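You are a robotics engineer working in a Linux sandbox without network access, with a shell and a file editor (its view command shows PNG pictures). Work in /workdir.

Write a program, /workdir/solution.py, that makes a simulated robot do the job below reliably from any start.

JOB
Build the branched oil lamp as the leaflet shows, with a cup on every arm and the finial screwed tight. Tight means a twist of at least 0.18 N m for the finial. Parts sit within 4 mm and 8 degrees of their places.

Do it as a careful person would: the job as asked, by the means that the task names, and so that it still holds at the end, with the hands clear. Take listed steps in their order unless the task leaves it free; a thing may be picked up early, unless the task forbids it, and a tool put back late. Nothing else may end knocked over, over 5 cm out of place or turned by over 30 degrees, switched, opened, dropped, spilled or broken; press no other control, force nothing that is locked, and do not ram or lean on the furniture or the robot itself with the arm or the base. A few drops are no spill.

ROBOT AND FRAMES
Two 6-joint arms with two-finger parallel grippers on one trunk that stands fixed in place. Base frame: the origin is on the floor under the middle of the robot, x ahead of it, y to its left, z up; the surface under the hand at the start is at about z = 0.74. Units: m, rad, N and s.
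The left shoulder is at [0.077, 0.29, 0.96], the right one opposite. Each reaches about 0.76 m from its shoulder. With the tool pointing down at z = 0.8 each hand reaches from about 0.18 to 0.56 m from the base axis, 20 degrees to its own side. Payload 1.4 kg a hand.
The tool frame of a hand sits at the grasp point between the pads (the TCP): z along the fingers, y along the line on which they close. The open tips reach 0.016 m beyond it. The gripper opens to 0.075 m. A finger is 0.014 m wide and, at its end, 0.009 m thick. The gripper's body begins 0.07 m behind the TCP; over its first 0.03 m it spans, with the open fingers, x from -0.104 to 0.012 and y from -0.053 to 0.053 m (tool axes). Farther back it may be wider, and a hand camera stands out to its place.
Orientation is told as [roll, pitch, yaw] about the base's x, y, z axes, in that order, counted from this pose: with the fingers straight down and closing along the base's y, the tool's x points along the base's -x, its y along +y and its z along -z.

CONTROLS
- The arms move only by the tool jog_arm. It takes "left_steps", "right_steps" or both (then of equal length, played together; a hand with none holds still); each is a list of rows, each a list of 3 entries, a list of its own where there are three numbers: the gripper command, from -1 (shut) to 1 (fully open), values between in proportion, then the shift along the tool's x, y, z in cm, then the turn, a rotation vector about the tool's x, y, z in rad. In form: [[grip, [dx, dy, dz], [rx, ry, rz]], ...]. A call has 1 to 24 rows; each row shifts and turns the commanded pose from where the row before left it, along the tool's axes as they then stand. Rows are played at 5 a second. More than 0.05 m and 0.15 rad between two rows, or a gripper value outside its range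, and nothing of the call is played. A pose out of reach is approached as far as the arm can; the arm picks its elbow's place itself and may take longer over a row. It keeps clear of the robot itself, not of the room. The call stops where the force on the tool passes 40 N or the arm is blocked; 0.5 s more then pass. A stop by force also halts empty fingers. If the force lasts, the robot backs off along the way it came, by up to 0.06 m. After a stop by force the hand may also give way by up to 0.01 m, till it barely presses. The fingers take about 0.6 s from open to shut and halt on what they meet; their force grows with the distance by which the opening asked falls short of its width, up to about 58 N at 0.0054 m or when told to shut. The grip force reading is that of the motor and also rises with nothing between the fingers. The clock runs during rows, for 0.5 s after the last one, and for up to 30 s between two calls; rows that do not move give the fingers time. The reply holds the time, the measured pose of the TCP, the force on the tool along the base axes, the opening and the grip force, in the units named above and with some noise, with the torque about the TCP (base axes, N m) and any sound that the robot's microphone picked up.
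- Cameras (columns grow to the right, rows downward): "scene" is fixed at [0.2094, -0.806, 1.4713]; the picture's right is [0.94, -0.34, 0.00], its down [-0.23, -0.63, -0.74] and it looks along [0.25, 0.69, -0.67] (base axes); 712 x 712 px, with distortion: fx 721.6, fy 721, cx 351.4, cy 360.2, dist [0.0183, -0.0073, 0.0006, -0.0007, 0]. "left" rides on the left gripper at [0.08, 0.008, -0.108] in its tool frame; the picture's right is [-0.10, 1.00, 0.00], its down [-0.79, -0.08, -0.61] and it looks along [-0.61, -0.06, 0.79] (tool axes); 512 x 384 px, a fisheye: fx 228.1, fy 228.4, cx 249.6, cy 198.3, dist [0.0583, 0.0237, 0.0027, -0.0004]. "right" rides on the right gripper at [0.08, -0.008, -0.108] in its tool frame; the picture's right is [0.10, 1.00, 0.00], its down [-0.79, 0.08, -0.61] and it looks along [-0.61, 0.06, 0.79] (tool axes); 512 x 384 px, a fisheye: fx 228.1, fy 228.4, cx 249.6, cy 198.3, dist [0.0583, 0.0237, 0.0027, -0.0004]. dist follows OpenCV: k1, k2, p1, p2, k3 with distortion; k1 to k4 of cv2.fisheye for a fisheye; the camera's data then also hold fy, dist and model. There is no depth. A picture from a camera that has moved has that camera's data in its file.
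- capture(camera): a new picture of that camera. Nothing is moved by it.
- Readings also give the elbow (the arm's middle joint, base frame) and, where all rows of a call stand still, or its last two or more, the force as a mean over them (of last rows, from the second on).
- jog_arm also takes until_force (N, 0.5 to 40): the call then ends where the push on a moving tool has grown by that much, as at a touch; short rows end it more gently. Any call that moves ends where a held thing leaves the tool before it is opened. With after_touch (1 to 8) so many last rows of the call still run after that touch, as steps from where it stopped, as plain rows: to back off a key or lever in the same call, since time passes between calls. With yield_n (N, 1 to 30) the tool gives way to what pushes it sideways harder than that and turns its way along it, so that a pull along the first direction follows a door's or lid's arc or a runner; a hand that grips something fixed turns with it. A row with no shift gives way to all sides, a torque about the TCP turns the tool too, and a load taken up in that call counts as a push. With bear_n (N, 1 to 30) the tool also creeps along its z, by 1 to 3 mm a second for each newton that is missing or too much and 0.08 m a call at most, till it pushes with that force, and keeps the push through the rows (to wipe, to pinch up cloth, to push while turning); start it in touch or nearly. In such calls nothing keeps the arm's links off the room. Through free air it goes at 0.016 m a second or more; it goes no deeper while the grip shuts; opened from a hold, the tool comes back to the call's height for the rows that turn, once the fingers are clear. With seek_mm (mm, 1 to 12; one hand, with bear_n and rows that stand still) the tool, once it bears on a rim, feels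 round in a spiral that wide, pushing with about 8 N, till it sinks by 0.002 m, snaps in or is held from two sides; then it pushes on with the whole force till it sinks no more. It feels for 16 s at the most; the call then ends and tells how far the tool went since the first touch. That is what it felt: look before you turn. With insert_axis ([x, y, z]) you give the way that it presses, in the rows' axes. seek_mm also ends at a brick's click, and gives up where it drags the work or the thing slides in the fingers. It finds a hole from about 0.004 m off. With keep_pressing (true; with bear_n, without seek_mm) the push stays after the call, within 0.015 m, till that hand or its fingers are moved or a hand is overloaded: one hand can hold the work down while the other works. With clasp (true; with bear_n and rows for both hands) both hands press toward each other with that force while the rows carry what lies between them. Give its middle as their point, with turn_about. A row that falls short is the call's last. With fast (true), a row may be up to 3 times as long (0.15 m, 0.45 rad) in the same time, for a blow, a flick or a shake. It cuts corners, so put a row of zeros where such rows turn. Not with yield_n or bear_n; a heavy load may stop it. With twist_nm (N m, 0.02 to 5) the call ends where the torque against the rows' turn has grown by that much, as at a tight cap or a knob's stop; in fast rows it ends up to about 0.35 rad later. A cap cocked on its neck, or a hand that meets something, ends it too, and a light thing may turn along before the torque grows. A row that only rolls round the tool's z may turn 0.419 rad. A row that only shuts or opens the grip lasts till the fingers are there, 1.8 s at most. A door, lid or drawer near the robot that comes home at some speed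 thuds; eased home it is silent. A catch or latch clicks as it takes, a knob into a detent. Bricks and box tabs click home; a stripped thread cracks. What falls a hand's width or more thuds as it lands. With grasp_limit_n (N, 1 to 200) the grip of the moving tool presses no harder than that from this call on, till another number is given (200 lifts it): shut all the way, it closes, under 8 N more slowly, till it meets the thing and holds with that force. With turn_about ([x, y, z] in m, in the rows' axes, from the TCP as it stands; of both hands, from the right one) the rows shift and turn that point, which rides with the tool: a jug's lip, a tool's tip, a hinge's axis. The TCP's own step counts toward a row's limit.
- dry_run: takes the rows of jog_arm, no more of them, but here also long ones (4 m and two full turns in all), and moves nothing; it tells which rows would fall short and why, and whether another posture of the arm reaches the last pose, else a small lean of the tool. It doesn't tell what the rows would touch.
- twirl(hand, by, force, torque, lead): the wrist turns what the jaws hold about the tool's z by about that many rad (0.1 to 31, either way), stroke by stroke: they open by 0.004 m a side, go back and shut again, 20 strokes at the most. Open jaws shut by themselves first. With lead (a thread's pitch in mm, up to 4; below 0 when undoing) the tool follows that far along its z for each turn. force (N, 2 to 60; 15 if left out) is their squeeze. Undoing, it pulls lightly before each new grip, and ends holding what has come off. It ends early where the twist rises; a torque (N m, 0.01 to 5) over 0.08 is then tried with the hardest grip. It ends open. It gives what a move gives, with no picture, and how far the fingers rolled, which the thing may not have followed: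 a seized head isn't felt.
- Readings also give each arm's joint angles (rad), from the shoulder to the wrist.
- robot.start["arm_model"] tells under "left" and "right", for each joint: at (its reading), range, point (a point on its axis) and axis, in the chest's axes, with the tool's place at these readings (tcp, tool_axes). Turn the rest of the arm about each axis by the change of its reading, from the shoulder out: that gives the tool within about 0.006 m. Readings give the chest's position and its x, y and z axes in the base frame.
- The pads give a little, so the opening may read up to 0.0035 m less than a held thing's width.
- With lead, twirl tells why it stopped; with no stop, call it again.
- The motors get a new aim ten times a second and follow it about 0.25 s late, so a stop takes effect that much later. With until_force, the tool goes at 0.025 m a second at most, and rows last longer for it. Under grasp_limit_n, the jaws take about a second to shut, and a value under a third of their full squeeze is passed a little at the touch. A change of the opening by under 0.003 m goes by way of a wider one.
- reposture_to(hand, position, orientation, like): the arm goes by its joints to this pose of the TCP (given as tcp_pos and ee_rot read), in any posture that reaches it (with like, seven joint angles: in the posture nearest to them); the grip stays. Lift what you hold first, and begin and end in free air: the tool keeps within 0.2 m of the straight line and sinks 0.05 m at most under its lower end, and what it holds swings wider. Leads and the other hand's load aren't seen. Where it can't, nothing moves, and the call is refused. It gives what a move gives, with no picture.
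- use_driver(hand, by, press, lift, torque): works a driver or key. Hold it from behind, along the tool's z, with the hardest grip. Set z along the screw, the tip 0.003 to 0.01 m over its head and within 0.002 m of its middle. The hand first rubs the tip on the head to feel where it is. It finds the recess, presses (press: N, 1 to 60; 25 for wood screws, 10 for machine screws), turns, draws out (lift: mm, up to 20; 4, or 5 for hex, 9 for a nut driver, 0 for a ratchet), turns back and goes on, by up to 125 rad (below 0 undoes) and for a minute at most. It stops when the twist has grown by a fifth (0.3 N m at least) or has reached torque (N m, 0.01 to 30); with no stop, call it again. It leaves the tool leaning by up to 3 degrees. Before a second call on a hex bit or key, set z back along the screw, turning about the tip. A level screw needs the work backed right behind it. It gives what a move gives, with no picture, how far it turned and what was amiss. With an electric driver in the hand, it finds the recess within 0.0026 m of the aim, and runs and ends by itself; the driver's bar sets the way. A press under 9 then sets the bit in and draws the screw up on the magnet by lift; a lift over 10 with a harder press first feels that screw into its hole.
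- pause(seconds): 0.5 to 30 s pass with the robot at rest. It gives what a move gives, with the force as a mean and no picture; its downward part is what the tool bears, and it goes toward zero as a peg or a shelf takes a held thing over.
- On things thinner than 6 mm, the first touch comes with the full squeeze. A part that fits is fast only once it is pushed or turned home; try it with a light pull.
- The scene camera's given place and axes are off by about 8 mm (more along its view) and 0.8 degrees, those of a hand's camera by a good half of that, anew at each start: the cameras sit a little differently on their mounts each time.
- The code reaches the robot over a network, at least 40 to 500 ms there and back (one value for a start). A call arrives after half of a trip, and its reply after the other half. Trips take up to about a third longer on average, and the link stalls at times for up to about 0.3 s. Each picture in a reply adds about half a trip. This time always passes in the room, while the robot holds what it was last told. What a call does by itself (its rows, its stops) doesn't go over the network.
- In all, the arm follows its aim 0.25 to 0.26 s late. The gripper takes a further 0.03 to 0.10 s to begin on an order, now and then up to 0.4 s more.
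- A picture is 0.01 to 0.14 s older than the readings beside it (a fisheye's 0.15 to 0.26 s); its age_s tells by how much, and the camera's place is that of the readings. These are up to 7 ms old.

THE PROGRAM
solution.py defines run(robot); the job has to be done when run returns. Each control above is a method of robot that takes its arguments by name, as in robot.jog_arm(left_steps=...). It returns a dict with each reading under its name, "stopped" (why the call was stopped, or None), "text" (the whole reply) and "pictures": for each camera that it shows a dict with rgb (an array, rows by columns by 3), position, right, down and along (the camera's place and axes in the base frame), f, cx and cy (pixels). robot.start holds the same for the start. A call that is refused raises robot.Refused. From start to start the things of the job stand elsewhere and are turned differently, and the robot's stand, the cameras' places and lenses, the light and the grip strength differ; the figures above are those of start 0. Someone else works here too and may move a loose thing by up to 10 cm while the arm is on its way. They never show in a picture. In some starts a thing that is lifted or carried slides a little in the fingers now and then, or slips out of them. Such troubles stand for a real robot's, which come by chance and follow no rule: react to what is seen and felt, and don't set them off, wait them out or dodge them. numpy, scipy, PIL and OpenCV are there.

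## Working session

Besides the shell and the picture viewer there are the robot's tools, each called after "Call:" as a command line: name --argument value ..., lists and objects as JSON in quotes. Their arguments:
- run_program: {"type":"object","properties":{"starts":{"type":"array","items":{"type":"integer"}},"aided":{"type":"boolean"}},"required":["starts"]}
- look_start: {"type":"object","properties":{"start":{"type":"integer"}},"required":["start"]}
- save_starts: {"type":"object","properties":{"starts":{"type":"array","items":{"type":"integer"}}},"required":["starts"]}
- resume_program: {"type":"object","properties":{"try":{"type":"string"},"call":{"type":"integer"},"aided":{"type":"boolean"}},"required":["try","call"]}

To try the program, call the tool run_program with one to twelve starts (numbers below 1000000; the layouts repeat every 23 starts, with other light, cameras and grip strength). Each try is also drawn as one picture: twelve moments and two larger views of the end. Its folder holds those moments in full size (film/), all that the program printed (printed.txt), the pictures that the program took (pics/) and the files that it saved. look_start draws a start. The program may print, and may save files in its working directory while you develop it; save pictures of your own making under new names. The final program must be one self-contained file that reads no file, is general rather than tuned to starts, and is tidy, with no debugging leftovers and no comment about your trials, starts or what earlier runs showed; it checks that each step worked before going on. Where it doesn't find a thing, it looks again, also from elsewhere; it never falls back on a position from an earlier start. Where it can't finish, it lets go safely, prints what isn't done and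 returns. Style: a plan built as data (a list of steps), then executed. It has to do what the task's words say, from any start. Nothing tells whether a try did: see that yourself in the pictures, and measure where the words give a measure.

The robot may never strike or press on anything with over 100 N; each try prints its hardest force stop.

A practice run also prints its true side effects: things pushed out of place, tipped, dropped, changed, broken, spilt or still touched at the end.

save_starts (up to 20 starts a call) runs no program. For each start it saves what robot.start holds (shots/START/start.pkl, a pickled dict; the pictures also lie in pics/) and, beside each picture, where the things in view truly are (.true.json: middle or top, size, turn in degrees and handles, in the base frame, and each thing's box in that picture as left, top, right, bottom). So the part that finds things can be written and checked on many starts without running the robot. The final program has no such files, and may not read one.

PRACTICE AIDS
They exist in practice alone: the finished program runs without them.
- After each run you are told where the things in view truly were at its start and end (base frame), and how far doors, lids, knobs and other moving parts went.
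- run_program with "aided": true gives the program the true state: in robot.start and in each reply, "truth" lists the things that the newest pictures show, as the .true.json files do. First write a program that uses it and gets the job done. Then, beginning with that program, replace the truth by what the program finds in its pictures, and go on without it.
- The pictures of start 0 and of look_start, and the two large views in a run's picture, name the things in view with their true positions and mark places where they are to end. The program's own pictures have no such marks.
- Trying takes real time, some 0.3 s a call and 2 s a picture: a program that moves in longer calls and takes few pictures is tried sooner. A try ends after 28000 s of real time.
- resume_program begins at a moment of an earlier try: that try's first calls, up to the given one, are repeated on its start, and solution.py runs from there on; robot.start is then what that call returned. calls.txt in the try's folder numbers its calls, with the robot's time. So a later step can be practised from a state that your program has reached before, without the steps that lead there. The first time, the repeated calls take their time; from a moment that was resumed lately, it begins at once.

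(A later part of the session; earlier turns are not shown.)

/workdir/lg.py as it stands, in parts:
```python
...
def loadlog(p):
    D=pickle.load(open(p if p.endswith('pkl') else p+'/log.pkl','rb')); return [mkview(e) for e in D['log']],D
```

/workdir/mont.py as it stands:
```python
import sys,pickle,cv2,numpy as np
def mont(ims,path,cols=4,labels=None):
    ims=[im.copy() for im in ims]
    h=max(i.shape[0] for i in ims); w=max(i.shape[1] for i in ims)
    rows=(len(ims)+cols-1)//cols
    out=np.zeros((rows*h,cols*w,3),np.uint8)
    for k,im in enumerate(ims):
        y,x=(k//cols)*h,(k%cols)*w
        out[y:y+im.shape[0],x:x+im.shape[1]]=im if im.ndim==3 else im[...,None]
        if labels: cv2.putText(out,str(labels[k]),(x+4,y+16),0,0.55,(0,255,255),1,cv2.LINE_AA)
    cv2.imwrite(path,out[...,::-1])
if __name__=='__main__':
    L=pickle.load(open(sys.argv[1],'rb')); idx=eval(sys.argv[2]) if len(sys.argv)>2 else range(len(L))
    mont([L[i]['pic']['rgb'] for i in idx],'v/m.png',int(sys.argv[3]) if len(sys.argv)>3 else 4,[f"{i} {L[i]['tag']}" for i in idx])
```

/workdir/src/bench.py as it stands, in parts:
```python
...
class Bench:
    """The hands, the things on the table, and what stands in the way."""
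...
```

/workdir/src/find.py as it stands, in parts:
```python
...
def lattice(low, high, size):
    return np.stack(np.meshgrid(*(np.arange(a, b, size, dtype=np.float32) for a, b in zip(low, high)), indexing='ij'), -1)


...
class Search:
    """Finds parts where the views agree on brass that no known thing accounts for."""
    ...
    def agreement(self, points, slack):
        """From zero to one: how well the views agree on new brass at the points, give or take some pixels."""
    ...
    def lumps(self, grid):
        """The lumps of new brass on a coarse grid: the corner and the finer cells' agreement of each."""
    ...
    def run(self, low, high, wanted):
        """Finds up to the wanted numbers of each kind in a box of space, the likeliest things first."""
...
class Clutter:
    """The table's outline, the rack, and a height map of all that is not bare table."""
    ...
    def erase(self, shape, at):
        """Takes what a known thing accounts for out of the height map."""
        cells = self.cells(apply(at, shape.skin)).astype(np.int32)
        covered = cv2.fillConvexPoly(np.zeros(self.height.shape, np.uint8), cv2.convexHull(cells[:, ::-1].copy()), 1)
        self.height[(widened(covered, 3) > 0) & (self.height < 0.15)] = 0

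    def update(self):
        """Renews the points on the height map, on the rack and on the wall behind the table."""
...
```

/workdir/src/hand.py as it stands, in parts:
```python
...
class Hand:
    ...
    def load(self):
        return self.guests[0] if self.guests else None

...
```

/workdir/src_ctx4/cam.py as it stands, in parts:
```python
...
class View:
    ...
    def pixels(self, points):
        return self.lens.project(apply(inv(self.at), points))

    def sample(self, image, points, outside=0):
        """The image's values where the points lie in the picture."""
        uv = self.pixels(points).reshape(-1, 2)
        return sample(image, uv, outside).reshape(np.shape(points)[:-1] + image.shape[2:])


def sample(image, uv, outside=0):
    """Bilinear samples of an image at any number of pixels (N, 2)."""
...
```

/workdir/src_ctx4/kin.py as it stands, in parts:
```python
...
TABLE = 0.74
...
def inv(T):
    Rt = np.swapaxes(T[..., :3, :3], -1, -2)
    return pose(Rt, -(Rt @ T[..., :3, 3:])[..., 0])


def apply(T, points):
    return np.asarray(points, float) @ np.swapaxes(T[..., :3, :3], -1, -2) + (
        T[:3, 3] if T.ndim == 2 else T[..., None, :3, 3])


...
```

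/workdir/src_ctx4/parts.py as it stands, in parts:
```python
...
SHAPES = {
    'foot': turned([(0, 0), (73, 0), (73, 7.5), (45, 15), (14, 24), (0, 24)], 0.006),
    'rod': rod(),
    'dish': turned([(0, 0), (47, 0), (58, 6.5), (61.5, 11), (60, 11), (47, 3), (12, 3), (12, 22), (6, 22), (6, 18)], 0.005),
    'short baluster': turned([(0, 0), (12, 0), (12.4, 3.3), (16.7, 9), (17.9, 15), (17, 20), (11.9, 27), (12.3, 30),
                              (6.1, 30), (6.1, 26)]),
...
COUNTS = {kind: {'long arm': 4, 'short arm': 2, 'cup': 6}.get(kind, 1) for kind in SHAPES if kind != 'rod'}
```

```bash
cd /workdir; cat src/find.py; cat dev.py ck.py lg.py mock.py tdet.py; ls ds exp runs
```

```text
# ---------------------------------------------------------------- finding parts in pictures

STANDING = spread((2, 2, 0.2), (0.1, 0.1, 3))


class Thing(Guess):
    """A part of the lamp. Its pose counts from its host: the part it sits on, a hand's camera, or else the room."""

    def __init__(self, kind, at):
        super().__init__(at, spread(5, 12))
        self.kind, self.shape, self.likeness = kind, SHAPES[kind], 0.0
        self.host, self.guests, self.doubt = None, [], spread(2, 3)
        rise = self.middle[2] - self.shape.middle[2] - TABLE
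        self.standing = 'arm' not in kind and at[2, 2] > 0.9 and abs(rise) < 0.007
        if self.standing:
            self.at = pose(swing(at[:3, 2], EZ) @ at[:3, :3], self.middle - (self.shape.middle[2] + rise) * EZ)
            self.information, self.doubt = spread((5, 5, 0.3), (0.2, 0.2, 15)), STANDING

    def put(self, host, place, doubt):
        """Gives the thing a new host, and a doubt that each later fit of its pose begins with."""
        if self.host:
            self.host.guests.remove(self)
        self.host, self.at, self.doubt = host, inv(host.place) @ place if host else place, doubt
        if host:
            host.guests.append(self)

    @property
    def place(self):
        return self.host.place @ self.at if self.host else self.at

    @property
    def chain(self):
        return (self.host.chain if self.host else []) + [(self, False)]

    @property
    def family(self):
        return [self] + [thing for guest in self.guests for thing in guest.family]

    @property
    def middle(self):
        return apply(self.place, self.shape.middle)

    @property
    def solid(self):
        return self.shape, self.place


def lattice(low, high, size):
    return np.stack(np.meshgrid(*(np.arange(a, b, size, dtype=np.float32) for a, b in zip(low, high)), indexing='ij'), -1)


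def in_the_way(solids, view, target, radius):
    """Those of the solids that may hide, or be hidden by, a ball about the target."""
    eye = view.at[:3, 3]
    rays = np.array([apply(at, shape.middle) for shape, at in solids] + [target]) - eye
    size = np.arcsin(np.minimum(np.r_[[shape.radius for shape, _ in solids], radius] / np.linalg.norm(rays, axis=1), 1))
    apart = np.arccos(np.clip(unit(rays) @ unit(rays[-1]), -1, 1))
    return [solid for solid, near in zip(solids, apart < size + size[-1]) if near]


def silhouette(view, shape, at):
    """A window of the picture about the shape, and the pixels in it that the shape covers."""
    uv, size = view.pixels(apply(at, shape.skin)), (view.lens.width, view.lens.height)
    (left, top), (right, bottom) = np.clip([uv.min(0) - 6, uv.max(0) + 7], 0, size).astype(int)
    window, back = np.s_[top:bottom, left:right], inv(at) @ view.at
    rays, covered = view.lens.grid[window], np.zeros((bottom - top, right - left), np.uint8)
    if covered.size:
        cv2.fillConvexPoly(covered, cv2.convexHull((uv - (left, top)).round().astype(np.int32)), 1)
        covered = cv2.dilate(covered, np.ones((3, 3), np.uint8))
        covered[covered > 0] = shape.hides(apply(back, 2 * rays[covered > 0]), back[:3, 3])
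    return window, covered


def widened(image, pixels):
    return cv2.dilate(image, cv2.getStructuringElement(cv2.MORPH_ELLIPSE, (2 * pixels + 1,) * 2))


def showing(views, thing, most=7):
    """Those of the views that show a thing best."""
    points = apply(thing.place, thing.shape.probes[0])
    worth = np.array([v.sample(v.clear, points).mean() ** 2 / np.linalg.norm(v.at[:3, 3] - thing.middle) for v in views])
    return [views[k] for k in np.argsort(-worth)[:most] if worth[k] > 1.2]


def sightings_of(thing, views, solids, fixed=False):
    """Sightings whose fit leaves the views where they are; if fixed, also the thing's hosts."""
    chain = [(Guess(thing.host.place, spread(0.3, 0.1)), False), (thing, False)] if fixed and thing.host else thing.chain
    return [Sighting(v, thing.shape, [(Guess(v.at, v.information), True)] + chain,
                     in_the_way(solids, v, thing.middle, thing.shape.radius), thing.kind != 'rod') for v in views]


def likeness(sightings, taken=None):
    """How well fitted sightings show their shape: new brass inside its outline, none round it, and its edges."""
    inside, around, edges = np.zeros((3, 2))
    for s in sightings:
        if s.count:
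            T, lens = s.relative(), s.view.lens
            at, across = lens.project(apply(T, s.shape.edges[s.index[s.rim], 0])), s.across[s.rim]
            size = lens.f[0] / np.linalg.norm(apply(T, s.shape.middle))
            inner, outer = at - max(0.0022 * size, 1.2) * across, at + max(0.003 * size, 3) * across
            weight = s.share[s.rim] * ~s.shape.hides(apply(inv(T), 2 * lens.rays(outer)), inv(T)[:3, 3], 0.001)
            free = [1 - sample(taken[s.view], uv) if taken else 1 for uv in (inner, outer)]
            inside += (weight * free[0]) @ sample(s.view.evidence, inner), (weight * (1 + free[0]) / 2).sum()
            around += (weight * free[1]) @ np.maximum(sample(s.view.evidence, outer), 0), (weight * free[1]).sum()
            edges += s.support * s.share.sum(), s.share.sum()
    inside, around, edges = (total / (weight + 3) for total, weight in (inside, around, edges))
    return ((1 + inside) / 2 - around) * np.sqrt(edges)


class Search:
    """Finds parts where the views agree on brass that no known thing accounts for."""
    CELL, LIKELY = 0.0025, 0.43

    def __init__(self, views, known, clutter):
        self.views, self.clutter, self.solids = views, clutter, clutter.rack + [clutter.top]
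        self.rng = np.random.default_rng(len(views))
        self.taken = {view: np.zeros(view.hidden.shape, np.uint8) for view in views}
        for solid in known:
            self.account(*solid)

    def account(self, shape, at):
        self.solids.append((shape, at))
        for view in self.views:
            window, covered = silhouette(view, shape, at)
            if covered.size:
                self.taken[view][window] |= widened(covered, 2)

    def agreement(self, points, slack):
        """From zero to one: how well the views agree on new brass at the points, give or take some pixels."""
        against, support, shades = np.zeros(len(points)), np.zeros(len(points)), []
        possible = self.clutter.possible(points)
        for shape, at in self.clutter.rack + [self.clutter.top]:
            depth = shape.depth(apply(inv(at), points))
            shades.append((shape, inv(at), (depth < 0.04) & (points[:, 2] < TABLE + shape.skin[:, 2].max())))
            possible &= depth > -0.009
        alive = np.nonzero(possible)[0]
        for view in self.views:
            uv = view.pixels(points[alive])
            seen = sample(widened(view.evidence, slack) if slack else view.evidence, uv)
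            weight = np.minimum(0.15 / ((points[alive] - view.at[:3, 3]) ** 2).sum(1), 1) ** 1.5
            for shape, back, shaded in shades:
                close = np.nonzero(shaded[alive] & (seen < 0))[0]
                weight[close[shape.hides(apply(back, points[alive[close]]), apply(back, view.at[:3, 3]))]] = 0
            against[alive] += weight * np.maximum(-seen, 0)
            support[alive] += np.sqrt(weight) * np.maximum(seen, 0) * (1 - sample(self.taken[view], uv))
            alive = alive[against[alive] < 3.5]
        return np.exp(-against * 5 / (support + 2.5)) * np.clip(support - 0.9, 0, 1)

    def lumps(self, grid):
        """The lumps of new brass on a coarse grid: the corner and the finer cells' agreement of each."""
        layers = np.array_split(grid, 1 + grid.size // 200000, 2)
        coarse = np.dstack([self.agreement(layer.reshape(-1, 3), 2).reshape(layer.shape[:3]) for layer in layers])
        labels = ndimage.label(coarse > 0.4, np.ones((3, 3, 3)))[0]
        for k, box in enumerate(ndimage.find_objects(labels)):
            if (labels[box] == k + 1).sum() > 12:
                mine = ndimage.binary_dilation(np.pad(labels[box] == k + 1, 2), np.ones((3, 3, 3)))
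                mine, corner = np.kron(mine, np.ones((2, 2, 2), bool)), grid[box][0, 0, 0] - 4.5 * self.CELL
                cells = np.zeros(mine.shape, np.float32)
                cells[mine] = self.agreement(corner + np.argwhere(mine) * self.CELL, 0)
                if (cells > 0.5).sum() > 60:
                    yield corner, cells

    def match(self, kind, posture, corner, cells):
        """How well a part in some posture fits a lump at best, and in which pose."""
        shape, rng, full = SHAPES[kind], self.rng, np.argwhere(cells > 0.5) * self.CELL + corner
        inner, outer = shape.probes
        probes = (np.vstack([inner, outer]) - shape.middle).astype(np.float32) / self.CELL
        weights = np.r_[np.full(len(inner), 1 / len(inner)), np.full(len(outer), -0.6 / len(outer))].astype(np.float32)

        def worth(R, p):
            at = (R.reshape(-1, 3).astype(np.float32) @ probes.T).reshape(len(R), 3, -1)
            at += ((p - corner) / self.CELL + 0.5)[..., None]
            return cells.ravel()[np.ravel_multi_index(at.astype(int).transpose(1, 0, 2), cells.shape, mode='clip')] @ weights

        standing = posture == 'usual' and 'arm' not in kind
        downs = [-EZ] if standing or posture == 'leaning' else shape.rests[:2 if posture == 'usual' else None]
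        n = 300 if standing else int(30000 * shape.radius * min(len(downs) + 1, 5))
        rests, rest = np.array([swing(down, -EZ) for down in downs]), rng.integers(0, len(downs), n)
        lying = np.arange(n) < {'usual': n, 'leaning': 0, 'tumbled': n // 2}[posture]
        lean = Rotation.from_rotvec(rng.normal(0, 0.25, (n, 3)) * ~lying[:, None]).as_matrix()
        R = lean @ spin(2, rng.uniform(0, 2 * np.pi, n)) @ rests[rest]
        p = full[rng.integers(0, len(full), n)] - (R @ probes[rng.integers(0, len(inner), n), :, None])[..., 0] * self.CELL
        p[lying, 2] = TABLE - (rests[:, 2] @ (shape.skin - shape.middle).T).min(1)[rest[lying]]
        for size, kept in ((0.004, 40), (0.003, 25), (0.002, 12), (0.0015, 6), (0.001, 3)):
            best = np.argsort(-worth(R, p))[:kept // 3 if standing else kept]
            R, p, n = np.repeat(R[best], 20, 0), np.repeat(p[best], 20, 0), 20 * len(best)
            change = rng.normal(0, size, (n, 6)) * (np.arange(n) % 20 > 0)[:, None]
            change[::1 if standing else 2, 2:5] = 0
            R, p = Rotation.from_rotvec(change[:, 3:] / shape.radius).as_matrix() @ R, p + change[:, :3]
        scores = worth(R, p)
        at = pose(R[scores.argmax()], p[scores.argmax()]) @ shift(*-shape.middle)
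        covered = cKDTree(apply(at, shape.skin)[:, :2]).query(full[::1 + len(full) // 300, :2])[0] < 0.005
        return scores.max() + 0.5 * covered.mean(), at

    def offers(self, corner, cells, kinds):
        """The things that a lump may be, fitted to the pictures."""
        extent = np.linalg.norm(np.ptp(np.argwhere(cells > 0.5), axis=0)) * self.CELL
        kinds, things = [kind for kind in kinds if SHAPES[kind].radius < 0.9 * extent], []
        for posture in ('usual', 'leaning', 'tumbled'):
            if max((thing.likeness for thing in things), default=0) > 0.64:
                break
            matches = [(*self.match(kind, posture, corner, cells), kind) for kind in kinds if kind != 'foot' or posture == 'usual']
            matches.sort(key=lambda match: -match[0])
            for score, at, kind in matches[:3]:
                if score > max(0.45, matches[0][0] - 0.22):
                    thing = Thing(kind, at)
                    sightings = sightings_of(thing, showing(self.views, thing), self.solids)
                    fit(sightings, (12, 8, 5, 3, 2) if kind in ('foot', 'dish') else (5, 3, 2))
                    thing.likeness = likeness(sightings, self.taken) - (0 if thing.standing or 'arm' in kind else 0.12)
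                    things.append(thing)
        return things

    def run(self, low, high, wanted):
        """Finds up to the wanted numbers of each kind in a box of space, the likeliest things first."""
        wanted, found, offers = dict(wanted), [], []
        grids = [lattice(low, high, 2 * self.CELL)]
        while grids and any(wanted.values()):
            kinds = [kind for kind in wanted if wanted[kind]]
            for corner, cells in [lump for grid in grids for lump in self.lumps(grid)]:
                room = np.maximum(corner, low), np.minimum(corner + np.array(cells.shape) * self.CELL, high)
                offers += [(room, thing) for thing in self.offers(corner, cells, kinds)]
            grids, settled = [], set()
            for room, thing in sorted(offers, key=lambda offer: -offer[1].likeness):
                clash = any((other.shape.depth(apply(inv(other.at) @ thing.at, thing.shape.probes[0])) < 0).mean() > 0.08
                            for other in found if np.linalg.norm(other.middle - thing.middle) < 0.15)
                if id(room) not in settled and wanted[thing.kind] and thing.likeness > self.LIKELY and not clash:
                    settled.add(id(room))
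                    wanted[thing.kind] -= 1
                    found.append(thing)
                    self.account(*thing.solid)
                    grids.append(lattice(*room, 2 * self.CELL))
            self.log = getattr(self, 'log', []) + offers
            offers = []
        return found


# ---------------------------------------------------------------- what else is on the table

class Clutter:
    """The table's outline, the rack, and a height map of all that is not bare table."""
    CELL, CORNER, RACK_HEIGHT = 0.003, np.array([0.08, -0.96, TABLE]), 0.02

    def __init__(self, views):
        self.grid = lattice(self.CORNER, (1.04, 0.96, TABLE + 0.001), self.CELL)[:, :, 0]
        tables = [cv2.erode(view.table().astype(np.uint8), np.ones((3, 3), np.uint8)) for view in views]

        def share(images, points, reach=0.8):
            near = [view.sample(view.clear, points) * (np.linalg.norm(points - view.at[:3, 3], axis=-1) < reach) for view in views]
            return sum(view.sample(image, points) * w for view, image, w in zip(views, images, near)) / (sum(near) + 1e-6)

        bare = share(tables, self.grid) > 0.05
        self.top = self.rectangle(self.largest(bare), -0.04, -0.001)
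        inside = self.top[0].depth(apply(inv(self.top[1]), self.grid - 0.02 * EZ)) < -0.008
        self.bare, taken = bare & inside, ndimage.binary_opening(inside & ~bare, np.ones((2, 2)))
        colours = [view.ratios(0.8) for view in views]
        wood = [((yellow > 0.15) & (view.evidence < 0)).astype(np.uint8) for view, (_, yellow) in zip(views, colours)]
        pale = [((red < -0.25) & (yellow < 0.15)).astype(np.uint8) for red, yellow in colours]
        wood = ndimage.binary_closing(share(wood, self.grid + self.RACK_HEIGHT * EZ, 0.6) > 0.5, np.ones((5, 5))) & inside
        wood = self.largest(ndimage.binary_opening(wood, np.ones((7, 7))))
        self.rack = [self.rectangle(wood, 0, self.RACK_HEIGHT)] if wood.sum() * self.CELL ** 2 > 0.01 else []
        self.height, rising = np.zeros(bare.shape), taken.copy()
        for z in np.arange(0.01, 0.3, 0.01):
            self.height[rising] = z
            rising[rising] = share(tables, self.grid[rising] + z * EZ) < 0.05
        leaflet = self.largest(taken & ndimage.binary_closing(share(pale, self.grid) > 0.5, np.ones((9, 9))))
        slope = np.cumsum(ndimage.binary_dilation(leaflet, np.ones((3, 15))), 0) * self.CELL * 1.9
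        self.height = np.where(leaflet, np.minimum(slope, 0.3), self.height)
        self.leaflet = ndimage.binary_dilation(leaflet, np.ones((3, 21)))
        for solid in self.rack:
            self.erase(*solid)

    @staticmethod
    def largest(mask):
        labels, n = ndimage.label(mask)
        return labels == 1 + np.bincount(labels.ravel())[1:].argmax() if n else mask

    def rectangle(self, mask, low, high):
        """The box, between two heights over the table, that just covers a mask's cells."""
        middle, sides, angle = cv2.minAreaRect(self.grid[mask][:, :2].copy())
        shape = box(*(1000 * (np.array(sides) + self.CELL)), (1000 * low, 1000 * high), min(sides) / 25)
        return shape, pose(spin(2, np.radians(angle)), np.r_[middle, TABLE])

    def cells(self, points):
        return np.clip(((points - self.CORNER)[..., :2] / self.CELL).round().astype(np.int32), 0, np.array(self.bare.shape) - 1)

    def possible(self, points):
        """Where a part can be: anywhere but in the leaflet, whose drawings look like brass."""
        return ~self.leaflet[tuple(self.cells(points).T)]

    def erase(self, shape, at):
        """Takes what a known thing accounts for out of the height map."""
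        cells = self.cells(apply(at, shape.skin)).astype(np.int32)
        covered = cv2.fillConvexPoly(np.zeros(self.height.shape, np.uint8), cv2.convexHull(cells[:, ::-1].copy()), 1)
        self.height[(widened(covered, 3) > 0) & (self.height < 0.15)] = 0

    def update(self):
        """Renews the points on the height map, on the rack and on the wall behind the table."""
        back = self.grid[self.bare][:, 0].max()
        height = self.height * ndimage.binary_opening(self.height > 0, np.ones((3, 3)))
        doubtful = ndimage.binary_opening(height > 0, np.ones((9, 9))) & (self.grid[..., 0] > back - 0.16) & (height < 0.15)
        height = np.maximum(height, 0.2 * ndimage.binary_dilation(doubtful, np.ones((9, 9))))
        height = ndimage.maximum_filter(height, 2)[::2, ::2]
        lowest, points = ndimage.minimum_filter(height, 3), [skin_of(self.rack)]
        for below in np.arange(0, 0.3, 0.008):
            side = (height > 0) & (height - below > lowest - 0.004)
            points.append(self.grid[::2, ::2][side] + np.outer(height[side] - below, EZ))
        self.points = np.vstack(points + [lattice((back, -0.9, TABLE), (back + 0.001, 0.9, 1.4), 0.03).reshape(-1, 3)])
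import sys,pickle,json,time,os
sys.path.insert(0,'/workdir')
for f in os.environ.get('MODS','head kin cam table shape fit body hand parts find eyes grasp bench plan skills job').split():
    exec(compile(open(f'/workdir/src/{f}.py').read(),f'/workdir/src/{f}.py','exec'))
from mont import mont
np.set_printoptions(precision=4,suppress=True,linewidth=170)
U=np.array([1000]*3+[57.3]*3)
exec(open('/workdir/lg.py').read())
exec(open('/workdir/dev.py').read())
import glob
_cwd=os.getcwd(); os.makedirs('/workdir/runs/tmp',exist_ok=True); os.chdir('/workdir/runs/tmp')
exec(open('/workdir/exp/dbg.py').read()); LOGF=sys.stdout
class _R: n=0; t=0; wait=0
R=_R()
def load(run,name):
    d=statics()
    class Un(pickle.Unpickler):
        def persistent_load(s,k): return d[k]
    import gzip
    R.n,obj=Un(gzip.open(glob.glob(f'/workdir/runs/{run}*/ck_{name}.pkl')[0],'rb')).load(); return obj
LENSES={}
def mkview(e):
    d=e['view']; f,c,k=d['lens']
    p=dict(rgb=d['rgb'],f=f[0],fy=f[1],cx=c[0],cy=c[1],dist=k,model='fisheye'); v=View(p,LENSES.setdefault((f[0],c[0]),Lens(p)),d['at'],e['side']); v.information=d['information']; v.q,v.way=d['q'],d['way']
    v.hidden=np.unpackbits(d['hidden']).reshape(384,512).astype(bool); v.located=d['located']; v.e=e; v.tag=e['tag']; return v
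def loadlog(p):
    D=pickle.load(open(p if p.endswith('pkl') else p+'/log.pkl','rb')); return [mkview(e) for e in D['log']],D
import pickle,numpy as np,solution as S
class Mock:
    class Refused(Exception): pass
    def __init__(s,n=0):
        s.start=pickle.load(open(f'/workdir/shots/{n}/start.pkl','rb')); s.r=dict(s.start); s.calls=0
        s.T={k:S.pose(S.Rotation.from_euler('xyz',s.r[k+'_ee_rot']).as_matrix()@S.DOWN,s.r[k+'_tcp_pos']) for k in S.SIDES}
    def jog_arm(s,**k):
        s.calls+=1
        for side in S.SIDES:
            for g,d,r in k.get(side+'_steps',[]):
                assert np.linalg.norm(d)<=5 and np.linalg.norm(r)<=0.15
                s.T[side]=s.T[side]@S.twist(np.r_[np.array(d)/100,r]); s.r[side+'_width']=0.0375*(g+1)
            s.r[side+'_tcp_pos']=s.T[side][:3,3]; s.r[side+'_ee_rot']=S.Rotation.from_matrix(s.T[side][:3,:3]@S.DOWN).as_euler('xyz')
        return dict(s.r,stopped=None,text='')
    def capture(s,camera): return s.start
if __name__=='__main__':
    import json
    m=Mock(); m.start['truth']=json.load(open('shots/0/pics/000_scene.true.json'))['things']
    def chart(self,v): self.map=S.TableMap([]); return v
    S.Eyes.chart=chart; S.save=lambda **k:0
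    S.run(m); print(m.calls)
exec(open('dev.py').read())
NAMES={'lamp foot':'foot','long lamp arm':'long arm','short lamp arm':'short arm','oil cup':'cup','drip dish':'dish'}
def draw(V,things,path,ks):
    ims=[]
    for k in ks:
        v=V[k]; im=v.rgb.copy()
        for t in things:
            w,c=silhouette(v,*t.solid)
            if c.size: im[w][(widened(c,1)-c)>0]=(0,255,0)
            uv=v.pixels(t.middle); cv2.putText(im,t.kind[:2]+t.kind.split()[-1][0]+'%d'%(t.likeness*100),(int(uv[0])+8,int(uv[1])-8),0,0.35,(0,255,255),1)
        ims.append(im[:280])
    mont(ims,path,3)
tilt=lambda f: round(float(np.degrees(np.arccos(np.clip(f.at[2,2],-1,1)))))
if __name__=='__main__':
  for n in sys.argv[1:]:
    V,D=loadlog(f'ds/{n}.pkl'); t0=time.time()
    C=Clutter(V); tc=time.time()-t0; S=Search(V,[],C); F=S.run(np.array([0.12,-0.8,TABLE-0.0325]),np.array([0.8,0.8,TABLE+0.07]),COUNTS); dt=time.time()-t0
    for f in F: C.erase(*f.solid)
    pickle.dump((C.height.astype(np.float32),C.cloud(),[(np.ptp(s.skin,axis=0),a) for s,a in C.rack]),open(f'ds/{n}_clutter.pkl','wb'))
    E=[];miss=[]
    for t in D['truth']:
        kind=NAMES.get(t['name'],t['name']); c=np.array(t['centre'])
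        d=[(np.linalg.norm((f.middle-c)[:2]),f) for f in F if f.kind==kind]
        if not d or min(x[0] for x in d)>0.045:
            miss.append((kind,t['centre'][:2],t['tilt'],[(o.kind,round(float(o.likeness),2),tilt(o)) for _,o in S.log if np.linalg.norm((o.middle-c)[:2])<0.03][:3])); continue
        f=min(d,key=lambda x:x[0])[1]; E.append((f.middle-c)[:2])
        if abs(tilt(f)-t['tilt'])>10: miss.append(('tilt',kind,t['centre'][:2],t['tilt'],tilt(f)))
    miss+=[('tilt',f.kind,tilt(f)) for f in F if 'arm' not in f.kind and tilt(f)>5]
    short={k:v-sum(f.kind==k for f in F) for k,v in COUNTS.items() if v!=sum(f.kind==k for f in F)}
    rej=[t for _,t in S.log if min(np.linalg.norm(t.middle-f.middle) for f in F)>0.05]
    print(n,'%.0f/%.0fs'%(tc,dt),len(S.log),short or '',miss or '','worst',[(f.kind,round(float(f.likeness),2)) for f in sorted(F,key=lambda f:f.likeness)[:2]],'stray',[(t.kind,round(float(t.likeness),2),t.middle[:2].round(2).tolist()) for t in sorted(rej,key=lambda t:-t.likeness)[:1]],flush=True)
    pickle.dump([(f.kind,f.at,f.likeness,f.information) for f in F],open(f'ds/{n}_found.pkl','wb'))
ds:
23.pkl
23_clutter.pkl
23_found.pkl
24.pkl
24_clutter.pkl
24_found.pkl
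25.pkl
25_clutter.pkl
25_found.pkl
26.pkl
26_clutter.pkl
26_found.pkl
27.pkl
27_found.pkl
28.pkl
28_clutter.pkl
28_found.pkl
29.pkl
29_clutter.pkl
29_found.pkl
30.pkl
30_clutter.pkl
30_found.pkl
31.pkl
31_clutter.pkl
31_found.pkl
32.pkl
32_clutter.pkl
32_found.pkl
33.pkl
33_clutter.pkl
33_found.pkl
34.pkl
34_clutter.pkl
34_found.pkl
35.pkl
35_clutter.pkl
35_found.pkl
36.pkl
36_clutter.pkl
36_found.pkl
37.pkl
37_clutter.pkl
37_found.pkl
38.pkl
38_clutter.pkl
38_found.pkl
39.pkl
39_clutter.pkl
39_found.pkl
40.pkl
40_clutter.pkl
40_found.pkl
41.pkl
41_clutter.pkl
41_found.pkl
42.pkl
42_clutter.pkl
42_found.pkl
43.pkl
43_clutter.pkl
43_found.pkl
44.pkl
44_clutter.pkl
44_found.pkl
45.pkl
45_clutter.pkl
45_found.pkl
50.pkl
50_clutter.pkl
50_found.pkl

exp:
base0.py
base1.py
dbg.py
e1.py
e2.py
e3.py
e4.py
e5.py
e6.py
e7.py
e8.py
e9.py
x1.py

runs:
003_start0
004_start0
005_start0
005_start16
005_start5
006_start0
007_start1
008_start23
008_start24
008_start25
008_start26
008_start27
008_start28
008_start29
008_start30
008_start31
008_start32
008_start33
008_start34
009_start35
009_start36
009_start37
009_start38
009_start39
009_start40
009_start41
009_start42
009_start43
009_start44
009_start45
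009_start50
010_start26
011_start26
012_start26
013_start26
014_start26
015_start26
016_start27
tmp
```

View /workdir/start0/pics/000_scene.png

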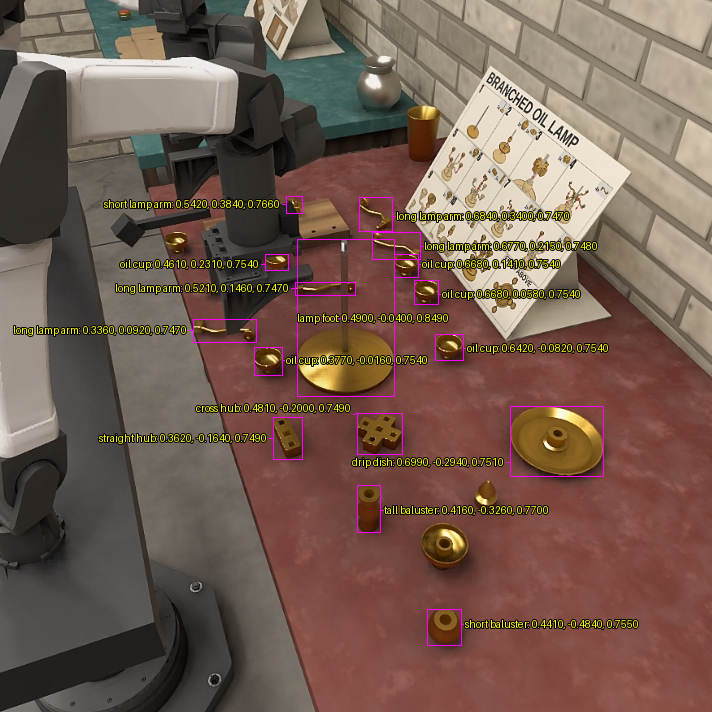

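```bash
cd /workdir; cat t9.py; cat exp/e9.py; cat build.sh; ls v | head -50
```

```text
exec(open('dev.py').read())
S=400; ims=[]
for n in range(23,46):
    F=pickle.load(open(f'ds/{n}_found.pkl','rb'))
    im=np.full((int(0.68*S)-40,int(1.26*S),3),255,np.uint8)
    px=lambda p:np.c_[(0.63-p[:,1])*S,(0.78-p[:,0])*S].round().astype(np.int32)
    try:
        h,cl,rack=pickle.load(open(f'ds/{n}_clutter.pkl','rb'))
        for u,v in px(cl): cv2.circle(im,(int(u),int(v)),1,(190,190,190),-1)
    except Exception as e: pass
    for s in SIDES:
        for r in (0.34,0.5,0.62): cv2.circle(im,tuple(map(int,px(shoulder(s)[None])[0])),int(r*S),(200,255,200),1)
    for kind,at,*_ in F:
        c={'foot':(0,0,0),'cup':(0,0,255),'long arm':(255,0,0),'short arm':(255,0,255)}.get(kind,(200,140,0))
        if 'arm' in kind and at[2,2]>0.9: c=(0,160,0)
        for u,v in px(apply(at,SHAPES[kind].skin)): cv2.circle(im,(int(u),int(v)),0,c,-1)
    cv2.putText(im,str(n),(3,14),0,0.5,(0,0,0),1); im[-1]=0; im[:,-1]=0; ims.append(im)
ims.append(ims[0]*0)
cv2.imwrite('v/m.png',np.vstack([np.hstack(ims[i:i+3]) for i in range(0,24,3)])[...,::-1])
def main(robot):
    bench=Bench(robot); h=bench.hands[1]; rng=np.random.default_rng(0); D=[]
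    F=np.radians([0.14,0.45,0.35,0.32,0.14,0.17])
    def rec(tag): D.append((tag,R.t,inverse(h.side,h.command)[0],h.q))
    alt=lambda a,r: np.repeat(np.array(a)*(-1)**np.arange(len(a)),r).tolist()+[0]
    V={'a':(alt([2,1.7,1.45,1.2,1,0.8,0.6],2),(1,1,-1,1,1,-1)),
       'b':(alt([2,1.7,1.45,1.2,1,0.8,0.6],2),(1,1,1,1,1,1)),
       'c':(alt(np.linspace(3,0.5,14),1),(1,1,-1,1,1,-1)),
       'd':(alt([1.8,1.4,1.0,0.6],2),(1,1,-1,1,1,-1)),
       'e':(alt(np.linspace(2,0.4,11),2),(1,1,-1,1,1,-1)),
       'f':(alt(np.linspace(2,0.4,14),1),(1,1,-1,1,1,-1)),
       'g':(alt(np.linspace(1.2,0.2,10),1),(1,1,-1,1,1,-1))}
    for p,goal in enumerate((tool_pose(15,-20,(0.45,-0.32,0.88)),tool_pose(45,0,(0.65,-0.3,0.86)))):
        h.travel(h.joints(goal)[0],Obstacles()); base=h.command
        for tag,(A,S) in V.items():
            for k in range(12):
                q=inverse(h.side,moved(base,rng.normal(0,0.004,3)))[0]
                h.play([forward(h.side,q+F*S*a) for a in A],rest=1); rec(tag+str(p))
    pickle.dump(D,open('D.pkl','wb'))
#!/bin/bash
cd /workdir; cat "$@" > solution.py; python3 -c "import ast;ast.parse(open('/workdir/solution.py').read())"
a.txt
b.txt
ba0.pkl
ba5.pkl
leaf.png
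m.png
m0.png
m1.png
m2.png
m3.png
m4.png
reg0.pkl
reg0b.pkl
reg16.pkl
reg5.pkl
tex0.png
tex5.png
```

```bash
cd /workdir
cat > mkbench.py <<'E'
exec(open('/workdir/dev.py').read())
for n in sys.argv[1:]:
    V,D=loadlog(f'ds/{n}.pkl'); t0=time.time()
    C=Clutter(V); F=Search(V,[],C).run(Bench.LOW,Bench.HIGH,COUNTS)
    for f in F: C.erase(*f.solid)
    C.update()
    pickle.dump(dict(clutter={k:v for k,v in vars(C).items() if k not in('top','rack')},top=(vars(C.top[0]),C.top[1]),rack=[(vars(s),a) for s,a in C.rack],things=[(f.kind,f.at) for f in F]),open(f'ds/{n}_bench.pkl','wb'))
    print(n,len(F),'%.0f'%(time.time()-t0),flush=True)
E
export OMP_NUM_THREADS=1; (python3 mkbench.py $(seq 23 34) > v/a.txt 2>&1 &  python3 mkbench.py $(seq 35 45) > v/b.txt 2>&1; wait); cat v/a.txt v/b.txt | tr '\n' ';'
```

```text
Still running in the background as job /tmp/bash_jobs.1000/594267a8d01e (pid 4940).
```

```bash
cd /workdir; cat v/a.txt v/b.txt | tr '\n' ';'; top -b -n1 | head -12
```

```text
23 20 49;24 20 42;25 20 35;26 20 40;27 20 38;28 20 34;29 20 29;30 20 35;31 20 35;32 20 36;33 20 35;34 20 37;35 19 67;36 16 50;37 20 67;38 20 40;39 19 56;40 20 53;41 20 84;42 19 47;43 20 51;44 20 73;45 19 43;top - 13:01:09 up  2:56,  0 users,  load average: 0.40, 1.21, 1.01
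Tasks: 71 total, 1 running, 70 sleep, 0 d-sleep, 0 stopped, 0 zombie
%Cpu(s):  2.4 us,  0.0 sy,  0.0 ni, 97.6 id,  0.0 wa,  0.0 hi,  0.0 si,  0.0 st 
MiB Mem :   3987.2 total,   3416.8 free,    342.2 used,    449.3 buff/cache     
MiB Swap:      0.0 total,      0.0 free,      0.0 used.   3645.1 avail Mem 

  PID USER      PR  NI    VIRT    RES    SHR S  %CPU  %MEM     TIME+ COMMAND
  434 root      20   0   22100  16388   5544 S   9.8   0.4   1:10.71 python3.13
    1 root      10 -10   62896  11900   9276 S   0.0   0.3   0:28.68 process_a+
    2 root      20   0       0      0      0 S   0.0   0.0   0:00.00 kthreadd
    3 root      20   0       0      0      0 S   0.0   0.0   0:00.00 pool_work+
    4 root       0 -20       0      0      0 I   0.0   0.0   0:00.00 kworker/R+
```

```bash
cd /workdir; export OMP_NUM_THREADS=1; python3 -c "
import pickle,collections
for n in (35,36,39,42,45):
    a=collections.Counter(k for k,*_ in pickle.load(open(f'ds/{n}_found.pkl','rb'))); b=collections.Counter(k for k,_ in pickle.load(open(f'ds/{n}_bench.pkl','rb'))['things']); print(n,sum(a.values()),a-b,b-a)
"; diff src_ctx4/find.py src/find.py; diff src_ctx4/parts.py src/parts.py; diff src_ctx4/fit.py src/fit.py; diff src_ctx4/cam.py src/cam.py; ls -la ds/36*
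```

```text
35 20 Counter({'long arm': 1}) Counter()
36 19 Counter({'long arm': 2, 'short arm': 1}) Counter()
39 20 Counter({'long arm': 1}) Counter()
42 20 Counter({'long arm': 1}) Counter()
45 20 Counter({'long arm': 1}) Counter()
87,88c87,90
< def sightings_of(thing, views, solids):
<     return [Sighting(v, thing.shape, [(Guess(v.at, v.information), True)] + thing.chain,
---
> def sightings_of(thing, views, solids, fixed=False):
>     """Sightings whose fit leaves the views where they are; if fixed, also the thing's hosts."""
>     chain = [(Guess(thing.host.place, spread(0.3, 0.1)), False), (thing, False)] if fixed and thing.host else thing.chain
>     return [Sighting(v, thing.shape, [(Guess(v.at, v.information), True)] + chain,
296,297c298,300
<     def cloud(self):
<         """Points on the height map, on the rack and on the wall behind the table."""
---
>     def update(self):
>         """Renews the points on the height map, on the rack and on the wall behind the table."""
>         back = self.grid[self.bare][:, 0].max()
299,301c302,303
<         height = np.maximum(height, 0.2 * ndimage.binary_dilation(
<             ndimage.binary_opening(height > 0, np.ones((9, 9))) & (self.grid[..., 0] > self.grid[self.bare][:, 0].max() - 0.16)
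<             & (height < 0.15), np.ones((9, 9))))
---
>         doubtful = ndimage.binary_opening(height > 0, np.ones((9, 9))) & (self.grid[..., 0] > back - 0.16) & (height < 0.15)
>         height = np.maximum(height, 0.2 * ndimage.binary_dilation(doubtful, np.ones((9, 9))))
303,307c305,309
<         lowest = ndimage.minimum_filter(height, 3)
<         points = [self.grid[::2, ::2][(height > 0) & (height - d > lowest - 0.004)] + np.outer(height[(height > 0) & (height - d > lowest - 0.004)] - d, EZ)
<                   for d in np.arange(0, 0.3, 0.008)]
<         wall = lattice((self.grid[self.bare][:, 0].max(), -0.9, TABLE), (self.grid[self.bare][:, 0].max() + 0.001, 0.9, 1.4), 0.03)
<         return np.vstack(points + [wall.reshape(-1, 3), skin_of(self.rack)])
---
>         lowest, points = ndimage.minimum_filter(height, 3), [skin_of(self.rack)]
>         for below in np.arange(0, 0.3, 0.008):
>             side = (height > 0) & (height - below > lowest - 0.004)
>             points.append(self.grid[::2, ::2][side] + np.outer(height[side] - below, EZ))
>         self.points = np.vstack(points + [lattice((back, -0.9, TABLE), (back + 0.001, 0.9, 1.4), 0.03).reshape(-1, 3)])
-rw-r--r-- 1 agent agent 14780838 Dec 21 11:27 ds/36.pkl
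-rw-r--r-- 1 agent agent  5936795 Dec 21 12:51 ds/36_bench.pkl
-rw-r--r-- 1 agent agent  1622056 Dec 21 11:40 ds/36_clutter.pkl
-rw-r--r-- 1 agent agent     9863 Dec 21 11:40 ds/36_found.pkl
```

```bash
cd /workdir; export OMP_NUM_THREADS=1; cat > t13.py <<'E'
exec(open('/workdir/dev.py').read())
tilt=lambda f: round(float(np.degrees(np.arccos(np.clip(f.at[2,2],-1,1)))))
for n in sys.argv[1:]:
    V,D=loadlog(f'ds/{n}.pkl'); C=Clutter(V); S=Search(V,[],C); F=S.run(Bench.LOW,Bench.HIGH,COUNTS)
    for kind,at,l,_ in pickle.load(open(f'ds/{n}_found.pkl','rb')):
        m=apply(at,SHAPES[kind].middle)
        f=min(F,key=lambda f:np.linalg.norm(f.middle-m))
        if 'arm' in kind: print(n,kind,m.round(3),'old %.2f'%l,'tilt',round(np.degrees(np.arccos(at[2,2]))),'new',f.kind,'%.2f'%f.likeness,'%.0f'%(1000*np.linalg.norm(f.middle-m)),[(o.kind,round(float(o.likeness),2),tilt(o)) for _,o in S.log if np.linalg.norm((o.middle-m)[:2])<0.03][:6] if np.linalg.norm(f.middle-m)>0.01 else '')
E
(python3 t13.py 36 > v/a.txt 2>&1 & python3 t13.py 35 > v/b.txt 2>&1; wait); cat v/a.txt v/b.txt
```

```text
36 long arm [0.39  0.39  0.768] old 0.62 tilt 8 new cup 0.87 131 [('long arm', -0.0, 83), ('straight hub', 0.0, 0), ('cup', 0.06, 0)]
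36 long arm [0.471 0.385 0.768] old 0.57 tilt 3 new cup 0.87 174 [('short arm', -0.03, 83), ('short arm', -0.0, 16), ('long arm', 0.21, 5)]
36 long arm [0.654 0.094 0.748] old 0.76 tilt 80 new long arm 0.76 0 
36 long arm [0.325 0.144 0.748] old 0.71 tilt 84 new long arm 0.71 0 
36 short arm [0.509 0.472 0.747] old 0.64 tilt 82 new cup 0.79 227 [('cup', 0.34, 59), ('long arm', 0.4, 96), ('cup', -0.12, 6), ('short arm', 0.0, 82), ('long arm', 0.0, 93)]
35 short arm [0.52  0.042 0.748] old 0.74 tilt 80 new short arm 0.74 0 
35 long arm [0.393 0.277 0.769] old 0.71 tilt 3 new long arm 0.55 7 
35 long arm [0.312 0.276 0.769] old 0.65 tilt 6 new long arm 0.55 82 [('long arm', 0.0, 23), ('long arm', 0.15, 73), ('cross hub', 0.21, 0), ('long arm', 0.17, 17), ('cup', -0.04, 6), ('cross hub', 0.0, 0)]
35 short arm [0.428 0.425 0.748] old 0.79 tilt 83 new short arm 0.79 0 
35 long arm [0.56  0.255 0.748] old 0.67 tilt 86 new long arm 0.73 0 
35 long arm [0.6   0.211 0.748] old 0.73 tilt 80 new long arm 0.66 1 
```

```bash
cd /workdir; export OMP_NUM_THREADS=1; cat > t14.py <<'E'
exec(open('/workdir/dev.py').read())
ims=[]
for n,tg in ((36,(0.45,0.42,0.76)),(35,(0.35,0.28,0.76))):
    V,D=loadlog(f'ds/{n}.pkl'); tg=np.array(tg)
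    V.sort(key=lambda v:np.linalg.norm(v.at[:3,3]-tg)+10*(v.sample(v.clear,tg[None])[0]<0.9))
    for v in V[:3]:
        u,w=v.pixels(tg).astype(int); u=np.clip(u,100,412); w=np.clip(w,75,300)
        ims.append(cv2.resize(v.rgb[w-75:w+75,u-100:u+100],None,fx=2.2,fy=2.2,interpolation=cv2.INTER_CUBIC))
mont(ims,'v/m.png',3)
for n in range(23,46):
    B=pickle.load(open(f'ds/{n}_bench.pkl','rb'))
    for k,at in B['things']:
        if 'arm' in k and at[2,2]>0.8: print(n,k,(at[2,3]-TABLE).round(4),round(np.degrees(np.arccos(at[2,2]))),(inv(B['rack'][0][1])@at)[:2,3].round(3) if B['rack'] else None,np.ptp(B['rack'][0][0]['skin'],axis=0).round(3) if B['rack'] else None)
E
python3 t14.py
```

```text
23 short arm 0.0158 26 [-0.157  0.106] [0.132 0.252 0.02 ]
23 short arm 0.0157 9 [ 0.068 -0.051] [0.132 0.252 0.02 ]
24 short arm 0.021 1 [-0.045 -0.059] [0.136 0.257 0.02 ]
24 long arm 0.0218 6 [-0.045 -0.02 ] [0.136 0.257 0.02 ]
25 long arm -0.0219 22 [-0.059  0.224] [0.13  0.257 0.02 ]
27 long arm 0.0223 4 [-0.047  0.101] [0.141 0.255 0.02 ]
27 long arm 0.0227 4 [-0.047  0.021] [0.141 0.255 0.02 ]
27 long arm 0.0222 3 [-0.047  0.062] [0.141 0.255 0.02 ]
30 long arm 0.0164 15 [0.127 0.056] [0.135 0.255 0.02 ]
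31 long arm 0.0188 10 [-0.084 -0.076] [0.258 0.134 0.02 ]
32 long arm 0.0029 14 [-0.079 -0.249] [0.129 0.255 0.02 ]
33 long arm 0.0223 5 [-0.044 -0.019] [0.137 0.257 0.02 ]
34 long arm 0.0165 16 [0.003 0.146] [0.131 0.268 0.02 ]
34 long arm 0.0201 19 [-0.151  0.063] [0.131 0.268 0.02 ]
34 short arm 0.0164 11 [-0.066 -0.143] [0.131 0.268 0.02 ]
35 long arm 0.0228 13 [-0.019 -0.047] [0.258 0.144 0.02 ]
37 short arm 0.0163 9 [-0.061 -0.081] [0.264 0.14  0.02 ]
40 short arm 0.0163 27 [0.09  0.079] [0.258 0.139 0.02 ]
40 long arm -0.0222 20 [-0.229 -0.174] [0.258 0.139 0.02 ]
41 long arm 0.0164 15 [-0.146  0.002] [0.132 0.258 0.02 ]
41 long arm 0.0224 6 [-0.044  0.017] [0.132 0.258 0.02 ]
41 long arm 0.0162 15 [ 0.125 -0.026] [0.132 0.258 0.02 ]
43 long arm 0.0166 15 [-0.097 -0.165] [0.134 0.26  0.02 ]
44 long arm 0.0232 3 [ 0.024 -0.045] [0.273 0.129 0.02 ]
```

View /workdir/v/m.png

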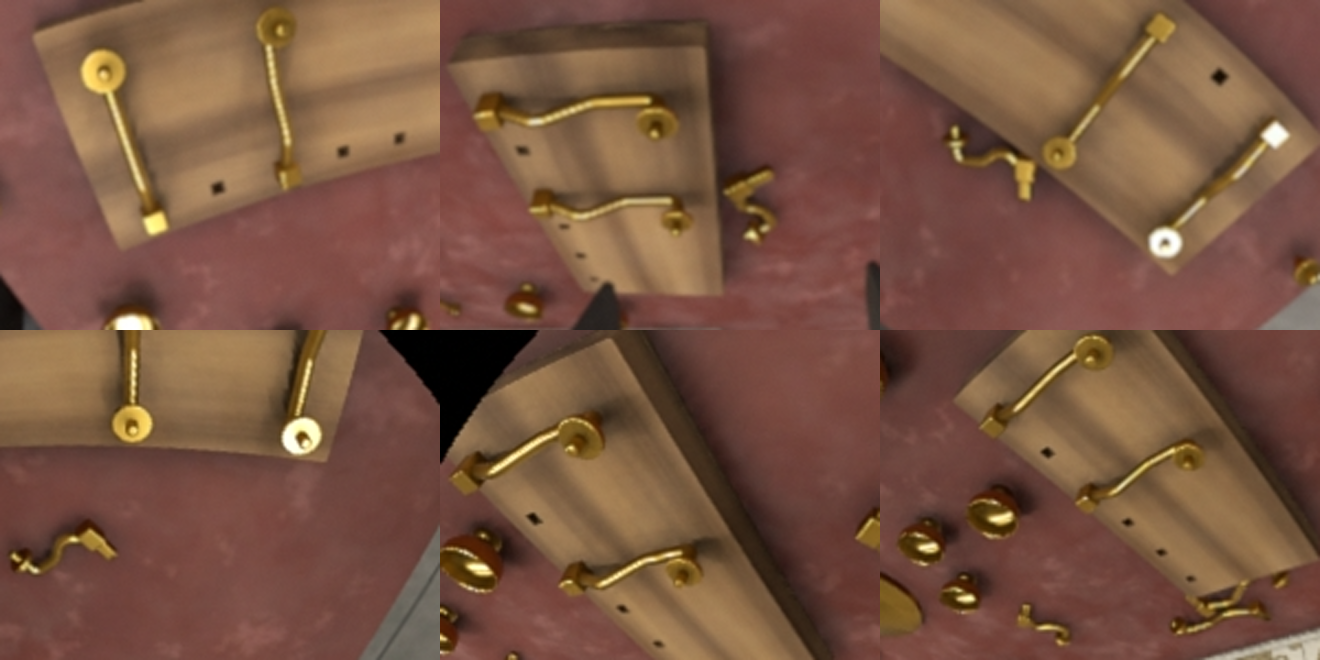

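```bash
cd /workdir; export OMP_NUM_THREADS=1; cat > t14.py <<'E'
exec(open('/workdir/dev.py').read())
ims=[]
for n,tg in ((36,(0.45,0.42,0.76)),(35,(0.35,0.28,0.76))):
    V,D=loadlog(f'ds/{n}.pkl'); tg=np.array(tg); C=Clutter(V); S=Search(V,[],C)
    print(n,np.ptp(C.rack[0][0].skin,axis=0),C.rack[0][1][:3,3])
    lo=tg-(0.12,0.12,0.05); 
    G=lattice(lo,tg+(0.12,0.12,0.05),0.0025); A=S.agreement(G.reshape(-1,3),0).reshape(G.shape[:3])
    for corner,cells in S.lumps(lattice(lo,tg+(0.12,0.12,0.05),0.005)): print(corner,cells.shape,(cells>0.5).sum())
    ims.append(cv2.resize(np.repeat((A.max(2)*255).astype(np.uint8)[...,None],3,2),(440,330),interpolation=0))
    V.sort(key=lambda v:np.linalg.norm(v.at[:3,3]-tg)+10*(v.sample(v.clear,tg[None])[0]<0.9))
    for v in V[:2]:
        u,w=v.pixels(tg).astype(int); u=np.clip(u,100,412); w=np.clip(w,75,300)
        ims.append(cv2.resize(np.repeat(((v.evidence+1)*127).astype(np.uint8)[w-75:w+75,u-100:u+100,None],3,2),None,fx=2.2,fy=2.2,interpolation=0))
mont(ims,'v/m.png',3)
print(SHAPES['long arm'].rests, SHAPES['short arm'].rests)
E
python3 t14.py
```

```text
36 [0.1358 0.2644 0.02  ] [0.4888 0.3872 0.74  ]
[0.3188 0.2888 0.7237] (106, 106, 34) 22125
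35 [0.258 0.144 0.02 ] [0.4145 0.2775 0.74  ]
[0.2188 0.1487 0.7237] (22, 44, 32) 3963
[0.2637 0.1487 0.7237] (86, 104, 34) 17663
[[-0.0075 -0.991  -0.1336]
 [-0.0075  0.991  -0.1336]
 [-0.189   0.      0.982 ]
 [ 0.2502  0.     -0.9682]
 [-1.      0.     -0.    ]] [[-0.0121 -0.9909 -0.1342]
 [-0.0121  0.9909 -0.1342]
 [-0.3123  0.      0.95  ]
 [ 0.437   0.     -0.8995]
 [-1.      0.     -0.    ]]
```

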